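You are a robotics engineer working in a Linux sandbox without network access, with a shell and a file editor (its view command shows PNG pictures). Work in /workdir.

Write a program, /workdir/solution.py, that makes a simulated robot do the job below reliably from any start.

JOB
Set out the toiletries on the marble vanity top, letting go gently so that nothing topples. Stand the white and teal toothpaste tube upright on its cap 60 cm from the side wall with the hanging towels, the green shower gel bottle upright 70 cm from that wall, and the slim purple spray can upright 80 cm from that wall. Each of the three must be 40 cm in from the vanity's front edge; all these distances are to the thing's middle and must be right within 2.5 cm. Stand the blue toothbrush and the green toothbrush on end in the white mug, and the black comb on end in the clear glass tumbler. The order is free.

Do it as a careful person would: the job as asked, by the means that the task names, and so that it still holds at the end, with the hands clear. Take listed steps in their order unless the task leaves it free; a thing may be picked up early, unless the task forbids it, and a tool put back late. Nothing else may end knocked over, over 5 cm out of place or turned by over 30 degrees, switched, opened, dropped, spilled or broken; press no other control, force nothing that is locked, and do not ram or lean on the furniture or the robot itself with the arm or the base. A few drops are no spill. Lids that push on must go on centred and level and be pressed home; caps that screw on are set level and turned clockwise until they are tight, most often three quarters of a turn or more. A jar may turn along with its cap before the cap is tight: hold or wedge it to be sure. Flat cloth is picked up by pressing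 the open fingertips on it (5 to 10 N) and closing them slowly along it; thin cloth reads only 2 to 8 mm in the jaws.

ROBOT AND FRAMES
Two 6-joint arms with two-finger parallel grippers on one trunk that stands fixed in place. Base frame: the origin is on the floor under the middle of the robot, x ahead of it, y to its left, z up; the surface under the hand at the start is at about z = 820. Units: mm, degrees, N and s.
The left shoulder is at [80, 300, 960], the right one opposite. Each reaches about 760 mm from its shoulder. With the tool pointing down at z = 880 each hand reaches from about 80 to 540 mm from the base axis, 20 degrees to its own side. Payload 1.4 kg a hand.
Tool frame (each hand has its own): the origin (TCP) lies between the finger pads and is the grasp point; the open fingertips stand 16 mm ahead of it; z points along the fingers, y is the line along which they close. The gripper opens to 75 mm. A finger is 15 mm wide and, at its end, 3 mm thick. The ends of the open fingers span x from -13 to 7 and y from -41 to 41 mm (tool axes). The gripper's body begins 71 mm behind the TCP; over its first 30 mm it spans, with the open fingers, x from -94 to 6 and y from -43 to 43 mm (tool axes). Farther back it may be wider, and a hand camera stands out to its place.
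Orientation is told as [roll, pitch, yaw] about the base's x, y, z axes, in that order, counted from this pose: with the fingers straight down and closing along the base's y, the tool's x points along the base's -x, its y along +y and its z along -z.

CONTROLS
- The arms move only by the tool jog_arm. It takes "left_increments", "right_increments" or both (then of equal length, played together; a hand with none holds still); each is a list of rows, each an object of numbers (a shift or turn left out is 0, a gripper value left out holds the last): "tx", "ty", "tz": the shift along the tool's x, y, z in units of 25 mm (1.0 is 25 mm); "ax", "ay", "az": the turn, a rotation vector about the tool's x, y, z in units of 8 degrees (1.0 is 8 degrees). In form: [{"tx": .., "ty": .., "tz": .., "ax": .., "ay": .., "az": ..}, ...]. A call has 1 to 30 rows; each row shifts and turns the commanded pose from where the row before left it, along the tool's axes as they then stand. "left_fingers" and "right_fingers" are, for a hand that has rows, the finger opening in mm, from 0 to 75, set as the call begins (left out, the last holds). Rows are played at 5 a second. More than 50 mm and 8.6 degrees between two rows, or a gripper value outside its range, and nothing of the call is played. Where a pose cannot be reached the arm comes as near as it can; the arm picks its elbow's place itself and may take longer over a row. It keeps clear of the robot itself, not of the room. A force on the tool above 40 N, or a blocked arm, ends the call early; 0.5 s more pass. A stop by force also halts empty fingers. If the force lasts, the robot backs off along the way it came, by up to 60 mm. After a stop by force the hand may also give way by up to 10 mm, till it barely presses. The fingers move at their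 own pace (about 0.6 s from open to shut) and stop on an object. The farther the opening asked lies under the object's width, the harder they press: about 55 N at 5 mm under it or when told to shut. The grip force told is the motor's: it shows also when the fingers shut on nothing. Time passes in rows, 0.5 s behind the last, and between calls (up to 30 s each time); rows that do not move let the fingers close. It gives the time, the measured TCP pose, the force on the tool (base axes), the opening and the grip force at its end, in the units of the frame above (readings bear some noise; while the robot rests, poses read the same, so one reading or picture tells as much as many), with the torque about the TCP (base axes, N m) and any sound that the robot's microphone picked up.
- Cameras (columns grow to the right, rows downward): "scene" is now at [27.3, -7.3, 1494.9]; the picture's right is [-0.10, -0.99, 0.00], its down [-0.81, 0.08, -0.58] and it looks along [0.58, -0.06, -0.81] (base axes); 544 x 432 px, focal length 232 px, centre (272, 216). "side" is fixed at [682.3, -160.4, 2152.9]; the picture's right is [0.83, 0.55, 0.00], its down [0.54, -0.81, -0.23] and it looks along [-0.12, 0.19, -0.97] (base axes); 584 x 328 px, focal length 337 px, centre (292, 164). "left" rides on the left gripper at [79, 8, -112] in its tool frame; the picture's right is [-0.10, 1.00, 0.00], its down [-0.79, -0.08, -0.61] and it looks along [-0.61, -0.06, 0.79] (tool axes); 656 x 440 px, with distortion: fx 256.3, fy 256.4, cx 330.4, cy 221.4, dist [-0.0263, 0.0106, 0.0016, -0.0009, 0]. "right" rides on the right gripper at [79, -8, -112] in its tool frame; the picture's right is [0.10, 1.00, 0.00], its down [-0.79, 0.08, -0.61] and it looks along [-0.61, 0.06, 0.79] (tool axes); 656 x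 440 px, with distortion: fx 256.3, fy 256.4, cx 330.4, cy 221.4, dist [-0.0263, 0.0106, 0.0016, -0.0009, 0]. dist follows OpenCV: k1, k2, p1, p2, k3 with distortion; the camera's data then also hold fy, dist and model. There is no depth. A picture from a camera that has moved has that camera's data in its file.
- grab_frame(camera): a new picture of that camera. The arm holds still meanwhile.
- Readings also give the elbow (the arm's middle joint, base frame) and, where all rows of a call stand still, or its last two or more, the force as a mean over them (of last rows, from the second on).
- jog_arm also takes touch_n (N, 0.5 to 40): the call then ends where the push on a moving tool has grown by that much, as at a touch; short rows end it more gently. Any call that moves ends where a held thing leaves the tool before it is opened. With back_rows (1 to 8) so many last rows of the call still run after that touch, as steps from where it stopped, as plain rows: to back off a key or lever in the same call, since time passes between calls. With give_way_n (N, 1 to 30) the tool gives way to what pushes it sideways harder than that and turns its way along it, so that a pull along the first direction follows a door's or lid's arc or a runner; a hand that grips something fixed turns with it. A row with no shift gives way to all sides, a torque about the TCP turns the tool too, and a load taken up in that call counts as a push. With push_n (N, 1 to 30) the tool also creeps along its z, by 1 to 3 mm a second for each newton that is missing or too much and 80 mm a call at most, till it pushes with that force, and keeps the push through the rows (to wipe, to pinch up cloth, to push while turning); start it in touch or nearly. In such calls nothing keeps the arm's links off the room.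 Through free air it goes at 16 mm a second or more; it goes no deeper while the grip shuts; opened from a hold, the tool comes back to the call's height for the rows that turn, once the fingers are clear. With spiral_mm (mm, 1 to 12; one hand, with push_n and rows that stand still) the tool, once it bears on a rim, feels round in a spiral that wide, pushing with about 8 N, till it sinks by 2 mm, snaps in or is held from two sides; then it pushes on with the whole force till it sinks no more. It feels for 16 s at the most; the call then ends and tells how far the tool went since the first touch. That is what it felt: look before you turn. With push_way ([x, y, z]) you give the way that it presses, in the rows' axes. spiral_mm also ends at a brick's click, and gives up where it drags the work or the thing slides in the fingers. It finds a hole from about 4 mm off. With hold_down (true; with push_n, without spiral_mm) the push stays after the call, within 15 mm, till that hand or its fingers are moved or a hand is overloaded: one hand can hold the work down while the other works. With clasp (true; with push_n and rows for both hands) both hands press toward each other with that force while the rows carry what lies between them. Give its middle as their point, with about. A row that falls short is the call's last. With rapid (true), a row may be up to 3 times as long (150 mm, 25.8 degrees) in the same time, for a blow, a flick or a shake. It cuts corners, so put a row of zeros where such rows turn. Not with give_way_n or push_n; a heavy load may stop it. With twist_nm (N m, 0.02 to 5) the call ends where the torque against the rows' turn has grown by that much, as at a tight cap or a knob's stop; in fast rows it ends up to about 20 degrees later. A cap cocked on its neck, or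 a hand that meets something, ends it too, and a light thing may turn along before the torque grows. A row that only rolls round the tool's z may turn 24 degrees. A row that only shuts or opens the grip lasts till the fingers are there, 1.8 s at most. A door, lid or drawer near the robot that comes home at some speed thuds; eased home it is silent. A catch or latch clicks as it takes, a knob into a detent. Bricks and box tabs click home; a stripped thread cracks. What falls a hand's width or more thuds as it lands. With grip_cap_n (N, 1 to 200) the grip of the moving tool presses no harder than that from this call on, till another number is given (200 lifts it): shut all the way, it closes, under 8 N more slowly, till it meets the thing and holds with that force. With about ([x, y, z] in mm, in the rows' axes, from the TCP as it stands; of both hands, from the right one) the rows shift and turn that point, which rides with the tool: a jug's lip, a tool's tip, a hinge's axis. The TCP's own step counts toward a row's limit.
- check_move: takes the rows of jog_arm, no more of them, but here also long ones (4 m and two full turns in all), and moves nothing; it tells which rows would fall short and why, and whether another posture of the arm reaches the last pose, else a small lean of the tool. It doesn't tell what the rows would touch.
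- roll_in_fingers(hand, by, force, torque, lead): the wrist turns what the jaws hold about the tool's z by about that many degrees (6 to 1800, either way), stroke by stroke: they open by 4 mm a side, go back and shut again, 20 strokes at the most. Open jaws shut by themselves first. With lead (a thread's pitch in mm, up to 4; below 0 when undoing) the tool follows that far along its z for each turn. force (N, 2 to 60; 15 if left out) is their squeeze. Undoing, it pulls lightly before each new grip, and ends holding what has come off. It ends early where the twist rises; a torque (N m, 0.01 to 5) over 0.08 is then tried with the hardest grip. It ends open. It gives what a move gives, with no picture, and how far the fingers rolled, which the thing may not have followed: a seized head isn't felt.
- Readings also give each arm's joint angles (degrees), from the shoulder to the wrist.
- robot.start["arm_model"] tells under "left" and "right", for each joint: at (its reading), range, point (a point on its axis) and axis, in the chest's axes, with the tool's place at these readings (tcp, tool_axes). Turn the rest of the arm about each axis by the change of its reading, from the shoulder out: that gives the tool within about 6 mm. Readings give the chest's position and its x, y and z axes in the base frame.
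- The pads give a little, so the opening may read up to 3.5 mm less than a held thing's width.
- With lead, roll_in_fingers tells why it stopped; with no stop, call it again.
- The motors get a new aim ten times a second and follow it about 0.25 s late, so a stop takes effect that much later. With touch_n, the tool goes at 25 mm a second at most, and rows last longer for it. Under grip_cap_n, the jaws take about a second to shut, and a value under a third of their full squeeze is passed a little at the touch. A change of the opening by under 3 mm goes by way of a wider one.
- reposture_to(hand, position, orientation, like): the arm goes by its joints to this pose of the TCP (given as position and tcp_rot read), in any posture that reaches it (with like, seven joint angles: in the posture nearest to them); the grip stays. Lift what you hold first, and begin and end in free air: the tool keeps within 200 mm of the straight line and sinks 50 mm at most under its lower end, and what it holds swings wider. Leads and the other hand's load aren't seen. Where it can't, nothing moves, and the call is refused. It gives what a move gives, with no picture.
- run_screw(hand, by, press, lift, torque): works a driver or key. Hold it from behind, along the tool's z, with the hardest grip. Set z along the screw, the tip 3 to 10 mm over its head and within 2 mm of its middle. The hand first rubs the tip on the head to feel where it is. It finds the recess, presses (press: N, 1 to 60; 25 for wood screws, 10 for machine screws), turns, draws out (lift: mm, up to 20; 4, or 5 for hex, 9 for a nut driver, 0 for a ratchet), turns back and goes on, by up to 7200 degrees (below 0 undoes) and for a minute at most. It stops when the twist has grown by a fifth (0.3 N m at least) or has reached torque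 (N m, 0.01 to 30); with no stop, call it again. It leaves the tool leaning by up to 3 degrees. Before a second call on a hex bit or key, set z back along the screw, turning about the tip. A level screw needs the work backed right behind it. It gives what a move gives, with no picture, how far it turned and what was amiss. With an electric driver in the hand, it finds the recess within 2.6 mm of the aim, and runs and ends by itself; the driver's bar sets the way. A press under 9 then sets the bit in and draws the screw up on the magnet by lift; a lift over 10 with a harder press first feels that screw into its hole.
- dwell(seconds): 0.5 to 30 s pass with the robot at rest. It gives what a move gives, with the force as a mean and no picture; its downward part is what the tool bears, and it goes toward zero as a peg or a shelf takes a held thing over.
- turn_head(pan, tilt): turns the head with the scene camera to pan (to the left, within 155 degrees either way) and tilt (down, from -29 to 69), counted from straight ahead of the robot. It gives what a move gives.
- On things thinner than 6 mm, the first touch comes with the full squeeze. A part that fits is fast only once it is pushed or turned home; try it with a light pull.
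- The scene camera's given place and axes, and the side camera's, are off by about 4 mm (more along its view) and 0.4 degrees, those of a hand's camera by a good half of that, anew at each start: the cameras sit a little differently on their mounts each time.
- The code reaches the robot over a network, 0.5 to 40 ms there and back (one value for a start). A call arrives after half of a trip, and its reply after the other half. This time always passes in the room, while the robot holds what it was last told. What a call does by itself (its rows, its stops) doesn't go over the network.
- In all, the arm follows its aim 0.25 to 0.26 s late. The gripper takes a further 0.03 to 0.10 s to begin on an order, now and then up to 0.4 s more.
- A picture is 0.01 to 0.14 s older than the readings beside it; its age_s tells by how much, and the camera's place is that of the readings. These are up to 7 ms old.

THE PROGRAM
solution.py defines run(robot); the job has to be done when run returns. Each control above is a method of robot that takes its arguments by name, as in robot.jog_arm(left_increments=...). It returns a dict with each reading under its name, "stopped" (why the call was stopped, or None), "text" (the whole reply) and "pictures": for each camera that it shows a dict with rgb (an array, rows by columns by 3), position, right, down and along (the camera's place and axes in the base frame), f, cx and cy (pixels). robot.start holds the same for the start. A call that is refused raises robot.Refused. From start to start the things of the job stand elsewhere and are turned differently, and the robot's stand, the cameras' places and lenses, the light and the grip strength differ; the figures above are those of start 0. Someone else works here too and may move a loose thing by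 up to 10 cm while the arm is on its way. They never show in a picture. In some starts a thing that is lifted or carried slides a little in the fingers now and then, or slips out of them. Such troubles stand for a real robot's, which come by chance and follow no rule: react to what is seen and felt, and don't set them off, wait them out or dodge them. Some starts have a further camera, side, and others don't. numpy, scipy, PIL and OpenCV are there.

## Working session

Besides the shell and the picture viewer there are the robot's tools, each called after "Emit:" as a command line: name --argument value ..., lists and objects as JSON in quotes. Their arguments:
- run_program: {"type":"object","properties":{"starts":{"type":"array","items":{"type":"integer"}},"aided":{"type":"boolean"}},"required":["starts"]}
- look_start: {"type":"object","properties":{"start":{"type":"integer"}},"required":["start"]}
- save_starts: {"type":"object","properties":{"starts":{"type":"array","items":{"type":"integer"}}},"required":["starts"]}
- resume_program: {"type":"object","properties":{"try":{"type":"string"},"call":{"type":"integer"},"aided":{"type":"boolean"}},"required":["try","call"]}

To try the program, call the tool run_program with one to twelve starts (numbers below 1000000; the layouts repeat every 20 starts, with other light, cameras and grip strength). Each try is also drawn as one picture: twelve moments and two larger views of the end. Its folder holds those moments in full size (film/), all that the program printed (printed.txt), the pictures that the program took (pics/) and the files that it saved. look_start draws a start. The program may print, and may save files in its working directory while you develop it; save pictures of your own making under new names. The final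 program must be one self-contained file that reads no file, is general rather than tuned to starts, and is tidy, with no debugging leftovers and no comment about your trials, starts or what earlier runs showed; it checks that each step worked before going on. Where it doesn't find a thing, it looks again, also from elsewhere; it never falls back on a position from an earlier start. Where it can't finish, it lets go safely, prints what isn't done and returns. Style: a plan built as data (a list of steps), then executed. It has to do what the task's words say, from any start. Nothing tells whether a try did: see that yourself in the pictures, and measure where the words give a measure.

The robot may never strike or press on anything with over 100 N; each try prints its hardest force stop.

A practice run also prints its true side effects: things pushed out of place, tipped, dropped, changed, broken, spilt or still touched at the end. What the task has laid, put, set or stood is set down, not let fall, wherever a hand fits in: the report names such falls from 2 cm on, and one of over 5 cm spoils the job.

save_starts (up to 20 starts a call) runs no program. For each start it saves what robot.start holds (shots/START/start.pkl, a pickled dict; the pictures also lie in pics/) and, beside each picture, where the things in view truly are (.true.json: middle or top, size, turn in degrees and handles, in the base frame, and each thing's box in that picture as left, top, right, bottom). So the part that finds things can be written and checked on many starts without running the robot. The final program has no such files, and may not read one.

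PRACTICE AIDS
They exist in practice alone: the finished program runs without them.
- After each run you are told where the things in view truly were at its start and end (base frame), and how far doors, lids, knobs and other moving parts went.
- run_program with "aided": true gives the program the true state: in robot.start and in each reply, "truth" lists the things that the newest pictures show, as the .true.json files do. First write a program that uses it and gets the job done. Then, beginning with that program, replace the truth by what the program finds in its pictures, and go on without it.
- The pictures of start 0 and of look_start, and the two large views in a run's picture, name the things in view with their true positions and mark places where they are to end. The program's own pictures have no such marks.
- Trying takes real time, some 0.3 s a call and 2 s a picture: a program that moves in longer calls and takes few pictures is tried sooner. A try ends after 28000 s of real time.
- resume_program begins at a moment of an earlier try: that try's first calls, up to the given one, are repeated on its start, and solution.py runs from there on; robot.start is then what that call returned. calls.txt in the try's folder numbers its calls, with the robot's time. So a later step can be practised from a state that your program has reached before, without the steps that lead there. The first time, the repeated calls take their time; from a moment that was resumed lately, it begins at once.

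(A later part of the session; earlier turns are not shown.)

```bash
cd /workdir/runs/035_start507; ls pics | grep png | awk '{printf "%s ", $0}'; echo; cat /workdir/dev/mont.py | head -30
```

```text
000_left.png 000_right.png 000_scene.png 000_side.png 003_scene.png 006_scene.png 012_scene.png 015_scene.png 018_scene.png 021_left.png 025_left.png 028_left.png 032_left.png 035_left.png 039_left.png 043_right.png 046_right.png 050_right.png 053_right.png 058_left.png 062_scene.png 065_left.png 069_scene.png 075_left.png 117_left.png 120_scene.png 122_right.png 127_left.png 130_scene.png 133_left.png 136_scene.png 141_left.png 178_left.png 181_scene.png 185_left.png 188_scene.png 191_left.png 194_scene.png 199_left.png 243_left.png 246_scene.png 251_right.png 254_scene.png 259_right.png 279_right.png 282_scene.png 286_right.png 289_scene.png 293_right.png 296_scene.png 316_right.png 320_scene.png 325_scene.png 328_scene.png 331_scene.png 333_left.png 335_right.png 339_right.png 343_scene.png 348_right.png 353_scene.png 356_scene.png 359_scene.png 361_left.png 363_right.png 366_left.png 369_left.png 372_left.png 375_left.png 379_left.png 382_left.png 385_right.png 388_right.png 391_right.png 394_right.png 399_right.png 402_scene.png 406_right.png 423_right.png 426_scene.png 430_right.png 433_scene.png 436_right.png 439_scene.png 442_right.png 445_scene.png 480_right.png 483_scene.png 485_left.png 490_left.png 493_scene.png 500_left.png 518_left.png 521_scene.png 525_left.png 528_scene.png 562_left.png 565_scene.png 570_left.png 573_scene.png 577_left.png 596_left.png 599_scene.png 603_left.png 606_scene.png 639_left.png 642_scene.png 646_scene.png 649_scene.png 652_scene.png 654_left.png 656_right.png 
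import sys,cv2,numpy as np
# mont.py out cols scale files...
out=sys.argv[1];cols=int(sys.argv[2]);sc=float(sys.argv[3]);fs=sys.argv[4:]
ims=[cv2.imread(f) for f in fs]
ims=[cv2.resize(i,None,fx=sc,fy=sc,interpolation=cv2.INTER_CUBIC if sc>1 else cv2.INTER_AREA) for i in ims]
h=max(i.shape[0] for i in ims);w=max(i.shape[1] for i in ims)
rows=(len(ims)+cols-1)//cols
M=np.zeros((rows*h,cols*w,3),np.uint8)
for k,i in enumerate(ims):
    r,c=divmod(k,cols);M[r*h:r*h+i.shape[0],c*w:c*w+i.shape[1]]=i
    cv2.putText(M,'/'.join(fs[k].split('/')[-3:]),(c*w+3,r*h+12),0,0.4,(0,255,255),1)
cv2.imwrite(out,M)
```

```bash
cd /workdir/runs/035_start507/pics; python /workdir/dev/mont.py /tmp/m507.png 3 0.8 259_right.png 279_right.png 286_right.png 293_right.png 296_scene.png 316_right.png 339_right.png 348_right.png 406_right.png
```

```text
(no output)
```

View /tmp/m507.png

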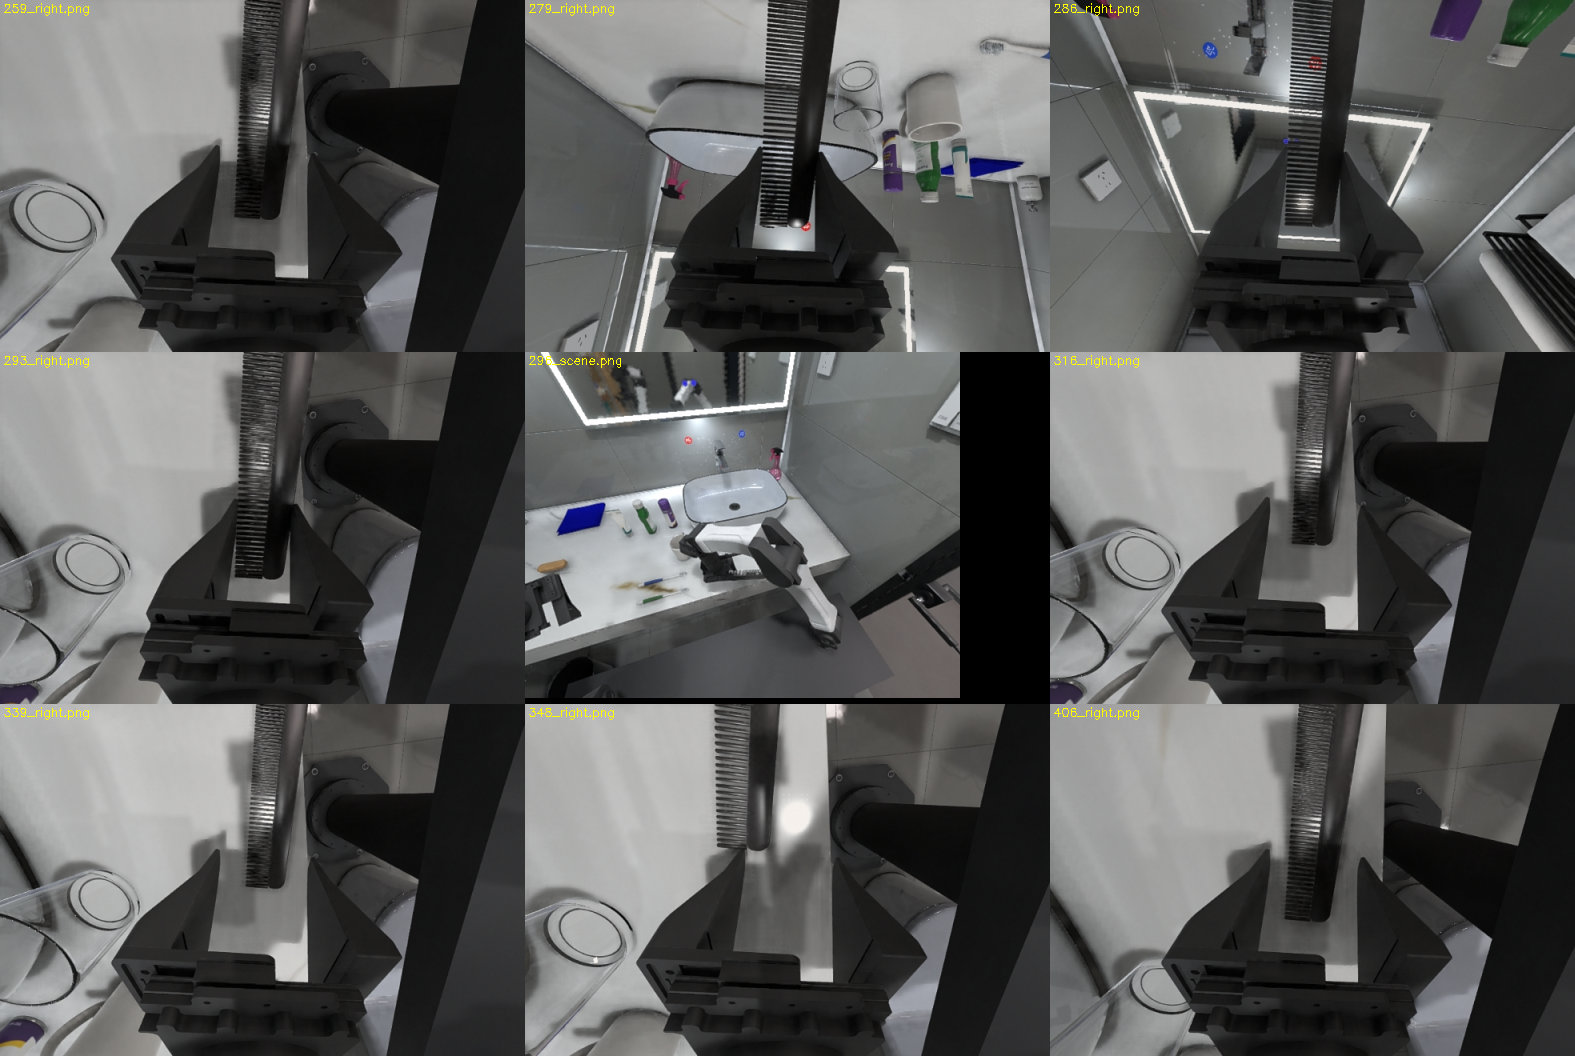

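Emit:
run_program --starts '[522,525,529,531,536,538]'

```text
start 522: the program ran to its end; ended at 620 s after 515 calls; force stops 0; side effects: none; picture: runs/036_start522/film.png
truly, at the start (base frame, mm): shower gel bottle middle [664.0, 374.0, 908.0], turned 0.0 degrees; vanity top top [880.0, 480.0, 820.0], turned -90.0 degrees; hair spray can middle [642.0, 201.0, 897.0], turned -147.0 degrees; toothpaste tube middle [482.0, 431.0, 902.0], turned 28.0 degrees; toothbrush middle [533.0, 162.0, 828.0], turned -59.0 degrees; mug middle [613.0, 8.0, 867.0], turned 4.0 degrees; toothbrush middle [450.0, 159.0, 828.0], turned -90.0 degrees; comb middle [443.0, -77.0, 822.0], turned 74.0 degrees; tumbler middle [577.0, -228.0, 866.0], turned -43.0 degrees; right vanity drawer middle [516.0, -278.0, 732.0], slid to 0.0 (shut 0.0, open 300.0); left vanity drawer middle [518.0, 710.0, 733.0], slid to 0.0 (shut 0.0, open 220.0); door lever middle [125.0, -619.0, 972.0], turned to -0.0 degrees (shut 0.0, open 35.0); nail brush middle [700.0, 589.0, 837.0], turned -90.0 degrees
truly, at the end (base frame, mm): shower gel bottle middle [803.0, 251.0, 908.0], turned -1.0 degrees; vanity top top [880.0, 480.0, 820.0], turned -90.0 degrees; hair spray can middle [796.0, 153.0, 897.0], turned -129.0 degrees; toothpaste tube middle [801.0, 354.0, 902.0], turned 3.0 degrees; toothbrush middle [610.0, -9.0, 909.0], turned -20.0 degrees; mug middle [613.0, 8.0, 867.0], turned 3.0 degrees; toothbrush middle [615.0, 5.0, 908.0], turned -21.0 degrees; comb middle [601.0, -232.0, 906.0], turned -8.0 degrees; tumbler middle [577.0, -228.0, 866.0], turned -42.0 degrees; door lever middle [125.0, -619.0, 972.0], turned to -0.0 degrees (shut 0.0, open 35.0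); right vanity drawer middle [516.0, -278.0, 732.0], slid to 0.0 (shut 0.0, open 300.0); middle vanity drawer middle [517.0, 260.0, 733.0], slid to 0.0 (shut 0.0, open 300.0)
truly, parts that move: right vanity drawer slides from 0 (shut) to 300 (open) mm: 0 at the start, 0 to 0 on the way, 0 at the end; left vanity drawer slides from 0 (shut) to 220 (open) mm: 0 at the start, 0 to 0 on the way, 0 at the end; door lever turns from 0 (shut) to 35 (open) degrees: -0 at the start, -0 to -0 on the way, -0 at the end; full flush button slides from 0 (shut) to 6 (open) mm: -0 at the start, -0 to -0 on the way, -0 at the end; half flush button slides from 0 (shut) to 6 (open) mm: -0 at the start, -0 to -0 on the way, -0 at the end; shower gel bottle flip lid turns from 0 (shut) to 150 (open) degrees: -0 at the start, -0 to -0 on the way, -0 at the end; light switch turns from -5 (shut) to 5 (open) degrees: 5 at the start, 5 to 5 on the way, 5 at the end; fan switch turns from -5 (shut) to 5 (open) degrees: -5 at the start, -5 to -5 on the way, -5 at the end
All six things are in their places.

start 525: the program ran to its end; ended at 698 s after 581 calls; force stops 0; side effects: none; picture: runs/036_start525/film.png
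truly, at the start (base frame, mm): shower gel bottle middle [717.0, 463.0, 908.0], turned 0.0 degrees; vanity top top [830.0, 530.0, 820.0], turned -90.0 degrees; hair spray can middle [578.0, 320.0, 897.0], turned -122.0 degrees; toothpaste tube middle [540.0, 468.0, 902.0], turned 34.0 degrees; toothbrush middle [470.0, 203.0, 828.0], turned -90.0 degrees; mug middle [491.0, 46.0, 867.0], turned 11.0 degrees; toothbrush middle [400.0, 203.0, 828.0], turned -90.0 degrees; comb middle [391.0, -75.0, 822.0], turned 95.0 degrees; tumbler middle [523.0, -145.0, 866.0], turned 160.0 degrees; right vanity drawer middle [466.0, -228.0, 732.0], slid to 0.0 (shut 0.0, open 300.0); left vanity drawer middle [468.0, 760.0, 733.0], slid to 0.0 (shut 0.0, open 220.0); middle vanity drawer middle [467.0, 310.0, 733.0], slid to 0.0 (shut 0.0, open 300.0); nail brush middle [650.0, 633.0, 837.0], turned -90.0 degrees; door lever middle [75.0, -569.0, 972.0], turned to -0.0 degrees (shut 0.0, open 35.0); lid middle [578.0, 320.0, 964.0], turned -122.0 degrees
truly, at the end (base frame, mm): shower gel bottle middle [755.0, 305.0, 908.0], turned 1.0 degrees; vanity top top [830.0, 530.0, 820.0], turned -90.0 degrees; hair spray can middle [752.0, 206.0, 897.0], turned -130.0 degrees; toothpaste tube middle [755.0, 402.0, 902.0], turned 32.0 degrees; toothbrush middle [495.0, 46.0, 909.0], turned -17.0 degrees; mug middle [491.0, 47.0, 867.0], turned 12.0 degrees; toothbrush middle [446.0, 44.0, 903.0], turned 165.0 degrees; comb middle [549.0, -137.0, 906.0], turned -160.0 degrees; tumbler middle [526.0, -145.0, 866.0], turned 161.0 degrees; door lever middle [75.0, -569.0, 972.0], turned to -0.0 degrees (shut 0.0, open 35.0); middle vanity drawer middle [467.0, 310.0, 733.0], slid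 to 0.0 (shut 0.0, open 300.0); right vanity drawer middle [466.0, -228.0, 732.0], slid to 0.0 (shut 0.0, open 300.0)
truly, parts that move: right vanity drawer slides from 0 (shut) to 300 (open) mm: 0 at the start, 0 to 0 on the way, 0 at the end; left vanity drawer slides from 0 (shut) to 220 (open) mm: 0 at the start, 0 to 0 on the way, 0 at the end; middle vanity drawer slides from 0 (shut) to 300 (open) mm: 0 at the start, 0 to 0 on the way, 0 at the end; door lever turns from 0 (shut) to 35 (open) degrees: -0 at the start, -0 to -0 on the way, -0 at the end; light switch turns from -5 (shut) to 5 (open) degrees: 5 at the start, 5 to 5 on the way, 5 at the end; fan switch turns from -5 (shut) to 5 (open) degrees: -5 at the start, -5 to -5 on the way, -5 at the end; shower gel bottle flip lid turns from 0 (shut) to 150 (open) degrees: -0 at the start, -0 to -0 on the way, -0 at the end; tap lever turns from 0 (shut) to 24 (open) degrees: -0 at the start, -0 to -0 on the way, -0 at the end
Trouble with the comb: the comb is no longer before the fingers.
Trouble with the comb: the comb is no longer as it was seen.
All six things are in their places.

start 529: the program ran to its end; ended at 637 s after 515 calls; force stops 0; side effects: none; picture: runs/036_start529/film.png
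truly, at the start (base frame, mm): shower gel bottle middle [657.0, 484.0, 908.0], turned 0.0 degrees; vanity top top [780.0, 480.0, 820.0], turned -90.0 degrees; hair spray can middle [479.0, 237.0, 897.0], turned 160.0 degrees; toothpaste tube middle [421.0, 345.0, 902.0], turned -69.0 degrees; toothbrush middle [420.0, 164.0, 828.0], turned -90.0 degrees; mug middle [522.0, 125.0, 867.0], turned 70.0 degrees; toothbrush middle [350.0, 164.0, 828.0], turned -90.0 degrees; comb middle [338.0, -152.0, 822.0], turned -66.0 degrees; tumbler middle [463.0, -108.0, 866.0], turned -27.0 degrees; right vanity drawer middle [416.0, -278.0, 732.0], slid to 0.0 (shut 0.0, open 300.0); middle vanity drawer middle [417.0, 260.0, 733.0], slid to 0.0 (shut 0.0, open 300.0); lid middle [479.0, 237.0, 964.0], turned 160.0 degrees; shower gel bottle flip lid middle [657.0, 484.0, 1000.0], turned to -0.0 degrees (shut 0.0, open 150.0); nail brush middle [600.0, 594.0, 837.0], turned -90.0 degrees
truly, at the end (base frame, mm): shower gel bottle middle [705.0, 246.0, 908.0], turned 4.0 degrees; vanity top top [780.0, 480.0, 820.0], turned -90.0 degrees; hair spray can middle [703.0, 148.0, 897.0], turned 131.0 degrees; toothpaste tube middle [696.0, 346.0, 902.0], turned -87.0 degrees; toothbrush middle [513.0, 80.0, 921.0], turned -55.0 degrees; mug middle [522.0, 125.0, 867.0], turned 70.0 degrees; toothbrush middle [527.0, 82.0, 919.0], turned -64.0 degrees; comb middle [485.0, -97.0, 906.0], turned 26.0 degrees; tumbler middle [463.0, -108.0, 866.0], turned -27.0 degrees; door lever middle [25.0, -619.0, 972.0], turned to -0.0 degrees (shut 0.0, open 35.0); right vanity drawer middle [416.0, -278.0, 732.0], slid to 0.0 (shut 0.0, open 300.0); middle vanity drawer middle [417.0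, 260.0, 733.0], slid to 0.0 (shut 0.0, open 300.0)
truly, parts that move: right vanity drawer slides from 0 (shut) to 300 (open) mm: 0 at the start, 0 to 0 on the way, 0 at the end; middle vanity drawer slides from 0 (shut) to 300 (open) mm: 0 at the start, 0 to 0 on the way, 0 at the end; shower gel bottle flip lid turns from 0 (shut) to 150 (open) degrees: -0 at the start, -0 to -0 on the way, -0 at the end; door lever turns from 0 (shut) to 35 (open) degrees: -0 at the start, -0 to -0 on the way, -0 at the end; fan switch turns from -5 (shut) to 5 (open) degrees: -5 at the start, -5 to -5 on the way, -5 at the end; light switch turns from -5 (shut) to 5 (open) degrees: 5 at the start, 5 to 5 on the way, 5 at the end; left vanity drawer slides from 0 (shut) to 220 (open) mm: 0 at the start, 0 to 0 on the way, 0 at the end; tap lever turns from 0 (shut) to 24 (open) degrees: -0 at the start, -0 to -0 on the way, -0 at the end
Trouble with the comb: the right arm halted: stopped in row 10 (right hand): the held thing left the tool; the commanded pose is now the measured one.
Trouble with the comb: the comb is no longer as it was seen.
All six things are in their places.

start 531: the program ran to its end; ended at 570 s after 472 calls; force stops 0; side effects: none; picture: runs/036_start531/film.png
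truly, at the start (base frame, mm): shower gel bottle middle [694.0, 317.0, 908.0], turned 0.0 degrees; vanity top top [780.0, 480.0, 820.0], turned -90.0 degrees; hair spray can middle [470.0, 119.0, 897.0], turned 91.0 degrees; toothpaste tube middle [526.0, 308.0, 902.0], turned -97.0 degrees; toothbrush middle [420.0, 58.0, 828.0], turned -90.0 degrees; mug middle [504.0, -36.0, 867.0], turned 102.0 degrees; toothbrush middle [350.0, 58.0, 828.0], turned -90.0 degrees; comb middle [351.0, -180.0, 822.0], turned -111.0 degrees; tumbler middle [497.0, -289.0, 866.0], turned 105.0 degrees; right vanity drawer middle [416.0, -278.0, 732.0], slid to 0.0 (shut 0.0, open 300.0); middle vanity drawer middle [417.0, 260.0, 733.0], slid to 0.0 (shut 0.0, open 300.0); lid middle [470.0, 119.0, 964.0], turned 91.0 degrees; nail brush middle [600.0, 488.0, 837.0], turned -90.0 degrees; shower gel bottle flip lid middle [694.0, 317.0, 1000.0], turned to -0.0 degrees (shut 0.0, open 150.0); left vanity drawer middle [418.0, 710.0, 733.0], slid to 0.0 (shut 0.0, open 220.0)
truly, at the end (base frame, mm): shower gel bottle middle [705.0, 251.0, 908.0], turned 19.0 degrees; vanity top top [780.0, 480.0, 820.0], turned -90.0 degrees; hair spray can middle [705.0, 151.0, 897.0], turned 116.0 degrees; toothpaste tube middle [701.0, 357.0, 902.0], turned -87.0 degrees; toothbrush middle [519.0, -72.0, 909.0], turned -76.0 degrees; mug middle [504.0, -36.0, 867.0], turned 102.0 degrees; toothbrush middle [509.0, -81.0, 921.0], turned -48.0 degrees; comb middle [522.0, -294.0, 906.0], turned 171.0 degrees; tumbler middle [498.0, -290.0, 866.0], turned 106.0 degrees; door lever middle [25.0, -619.0, 972.0], turned to -0.0 degrees (shut 0.0, open 35.0); right vanity drawer middle [416.0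, -278.0, 732.0], slid to 0.0 (shut 0.0, open 300.0); middle vanity drawer middle [417.0, 260.0, 733.0], slid to 0.0 (shut 0.0, open 300.0)
truly, parts that move: right vanity drawer slides from 0 (shut) to 300 (open) mm: 0 at the start, 0 to 0 on the way, 0 at the end; middle vanity drawer slides from 0 (shut) to 300 (open) mm: 0 at the start, 0 to 0 on the way, 0 at the end; shower gel bottle flip lid turns from 0 (shut) to 150 (open) degrees: -0 at the start, -0 to -0 on the way, -0 at the end; left vanity drawer slides from 0 (shut) to 220 (open) mm: 0 at the start, 0 to 0 on the way, 0 at the end; door lever turns from 0 (shut) to 35 (open) degrees: -0 at the start, -0 to -0 on the way, -0 at the end; light switch turns from -5 (shut) to 5 (open) degrees: 5 at the start, 5 to 5 on the way, 5 at the end; fan switch turns from -5 (shut) to 5 (open) degrees: -5 at the start, -5 to -5 on the way, -5 at the end
All six things are in their places.

start 536: the program ran to its end; ended at 684 s after 540 calls; force stops 0; side effects: none; picture: runs/036_start536/film.png
truly, at the start (base frame, mm): shower gel bottle middle [672.0, 423.0, 908.0], turned 0.0 degrees; vanity top top [880.0, 480.0, 820.0], turned -90.0 degrees; hair spray can middle [624.0, 246.0, 897.0], turned 48.0 degrees; toothpaste tube middle [601.0, 345.0, 902.0], turned -152.0 degrees; toothbrush middle [520.0, 256.0, 828.0], turned -90.0 degrees; mug middle [617.0, 37.0, 867.0], turned 34.0 degrees; toothbrush middle [450.0, 256.0, 828.0], turned -90.0 degrees; comb middle [419.0, 56.0, 822.0], turned -92.0 degrees; tumbler middle [581.0, -148.0, 866.0], turned -36.0 degrees; right vanity drawer middle [516.0, -278.0, 732.0], slid to 0.0 (shut 0.0, open 300.0); left vanity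 drawer middle [518.0, 710.0, 733.0], slid to 0.0 (shut 0.0, open 220.0); full flush button middle [-44.0, 837.0, 705.0], slid to -0.0 (shut 0.0, open 6.0); half flush button middle [-66.0, 837.0, 705.0], slid to -0.0 (shut 0.0, open 6.0)
truly, at the end (base frame, mm): shower gel bottle middle [804.0, 251.0, 908.0], turned -4.0 degrees; vanity top top [880.0, 480.0, 820.0], turned -90.0 degrees; hair spray can middle [799.0, 153.0, 897.0], turned 29.0 degrees; toothpaste tube middle [810.0, 351.0, 902.0], turned -169.0 degrees; toothbrush middle [575.0, 14.0, 905.0], turned -130.0 degrees; mug middle [617.0, 37.0, 867.0], turned 33.0 degrees; toothbrush middle [587.0, 7.0, 905.0], turned -129.0 degrees; comb middle [564.0, -131.0, 906.0], turned -45.0 degrees; tumbler middle [581.0, -148.0, 866.0], turned -36.0 degrees; right vanity drawer middle [516.0, -278.0, 732.0], slid to 0.0 (shut 0.0, open 300.0); middle vanity drawer middle [517.0, 260.0, 733.0], slid to 0.0 (shut 0.0, open 300.0)
truly, parts that move: right vanity drawer slides from 0 (shut) to 300 (open) mm: 0 at the start, 0 to 0 on the way, 0 at the end; left vanity drawer slides from 0 (shut) to 220 (open) mm: 0 at the start, 0 to 0 on the way, 0 at the end; full flush button slides from 0 (shut) to 6 (open) mm: -0 at the start, -0 to -0 on the way, -0 at the end; half flush button slides from 0 (shut) to 6 (open) mm: -0 at the start, -0 to -0 on the way, -0 at the end; middle vanity drawer slides from 0 (shut) to 300 (open) mm: 0 at the start, 0 to 0 on the way, 0 at the end; door lever turns from 0 (shut) to 35 (open) degrees: -0 at the start, -0 to -0 on the way, -0 at the end; light switch turns from -5 (shut) to 5 (open) degrees: 5 at the start, 5 to 5 on the way, 5 at the end; fan switch turns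 from -5 (shut) to 5 (open) degrees: -5 at the start, -5 to -5 on the way, -5 at the end
Trouble with the comb: the comb is no longer before the fingers.
All six things are in their places.

start 538: the program ran to its end; ended at 565 s after 477 calls; force stops 0; side effects: none; picture: runs/036_start538/film.png
truly, at the start (base frame, mm): shower gel bottle middle [653.0, 197.0, 908.0], turned 0.0 degrees; vanity top top [830.0, 530.0, 820.0], turned -90.0 degrees; hair spray can middle [548.0, 42.0, 897.0], turned 132.0 degrees; toothpaste tube middle [493.0, 272.0, 902.0], turned 70.0 degrees; toothbrush middle [470.0, 64.0, 828.0], turned -90.0 degrees; mug middle [535.0, -137.0, 867.0], turned 58.0 degrees; toothbrush middle [400.0, 64.0, 828.0], turned -90.0 degrees; comb middle [384.0, -160.0, 822.0], turned -99.0 degrees; tumbler middle [539.0, -324.0, 866.0], turned 154.0 degrees; right vanity drawer middle [466.0, -228.0, 732.0], slid to 0.0 (shut 0.0, open 300.0); middle vanity drawer middle [467.0, 310.0, 733.0], slid to 0.0 (shut 0.0, open 300.0); lid middle [548.0, 42.0, 964.0], turned 132.0 degrees; shower gel bottle flip lid middle [653.0, 197.0, 1000.0], turned to -0.0 degrees (shut 0.0, open 150.0); nail brush middle [650.0, 494.0, 837.0], turned -90.0 degrees; door lever middle [75.0, -569.0, 972.0], turned to -0.0 degrees (shut 0.0, open 35.0)
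truly, at the end (base frame, mm): shower gel bottle middle [753.0, 298.0, 908.0], turned 3.0 degrees; vanity top top [830.0, 530.0, 820.0], turned -90.0 degrees; hair spray can middle [749.0, 201.0, 897.0], turned 161.0 degrees; toothpaste tube middle [755.0, 398.0, 902.0], turned 98.0 degrees; toothbrush middle [526.0, -175.0, 910.0], turned -60.0 degrees; mug middle [535.0, -137.0, 867.0], turned 58.0 degrees; toothbrush middle [538.0, -168.0, 908.0], turned -61.0 degrees; comb middle [563.0, -325.0, 906.0], turned 178.0 degrees; tumbler middle [539.0, -324.0, 866.0], turned 154.0 degrees; door lever middle [75.0, -569.0, 972.0], turned to -0.0 degrees (shut 0.0, open 35.0); middle vanity drawer middle [467.0, 310.0, 733.0], slid to 0.0 (shut 0.0, open 300.0); right vanity drawer middle [466.0, -228.0, 732.0], slid to 0.0 (shut 0.0, open 300.0)
truly, parts that move: right vanity drawer slides from 0 (shut) to 300 (open) mm: 0 at the start, 0 to 0 on the way, 0 at the end; middle vanity drawer slides from 0 (shut) to 300 (open) mm: 0 at the start, 0 to 0 on the way, 0 at the end; shower gel bottle flip lid turns from 0 (shut) to 150 (open) degrees: -0 at the start, -0 to -0 on the way, -0 at the end; door lever turns from 0 (shut) to 35 (open) degrees: -0 at the start, -0 to -0 on the way, -0 at the end; light switch turns from -5 (shut) to 5 (open) degrees: 5 at the start, 5 to 5 on the way, 5 at the end; fan switch turns from -5 (shut) to 5 (open) degrees: -5 at the start, -5 to -5 on the way, -5 at the end; latch bolt slides from 0 (shut) to 14 (open) mm: -0 at the start, -0 to -0 on the way, -0 at the end; left vanity drawer slides from 0 (shut) to 220 (open) mm: 0 at the start, 0 to 0 on the way, 0 at the end
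All six things are in their places.
```

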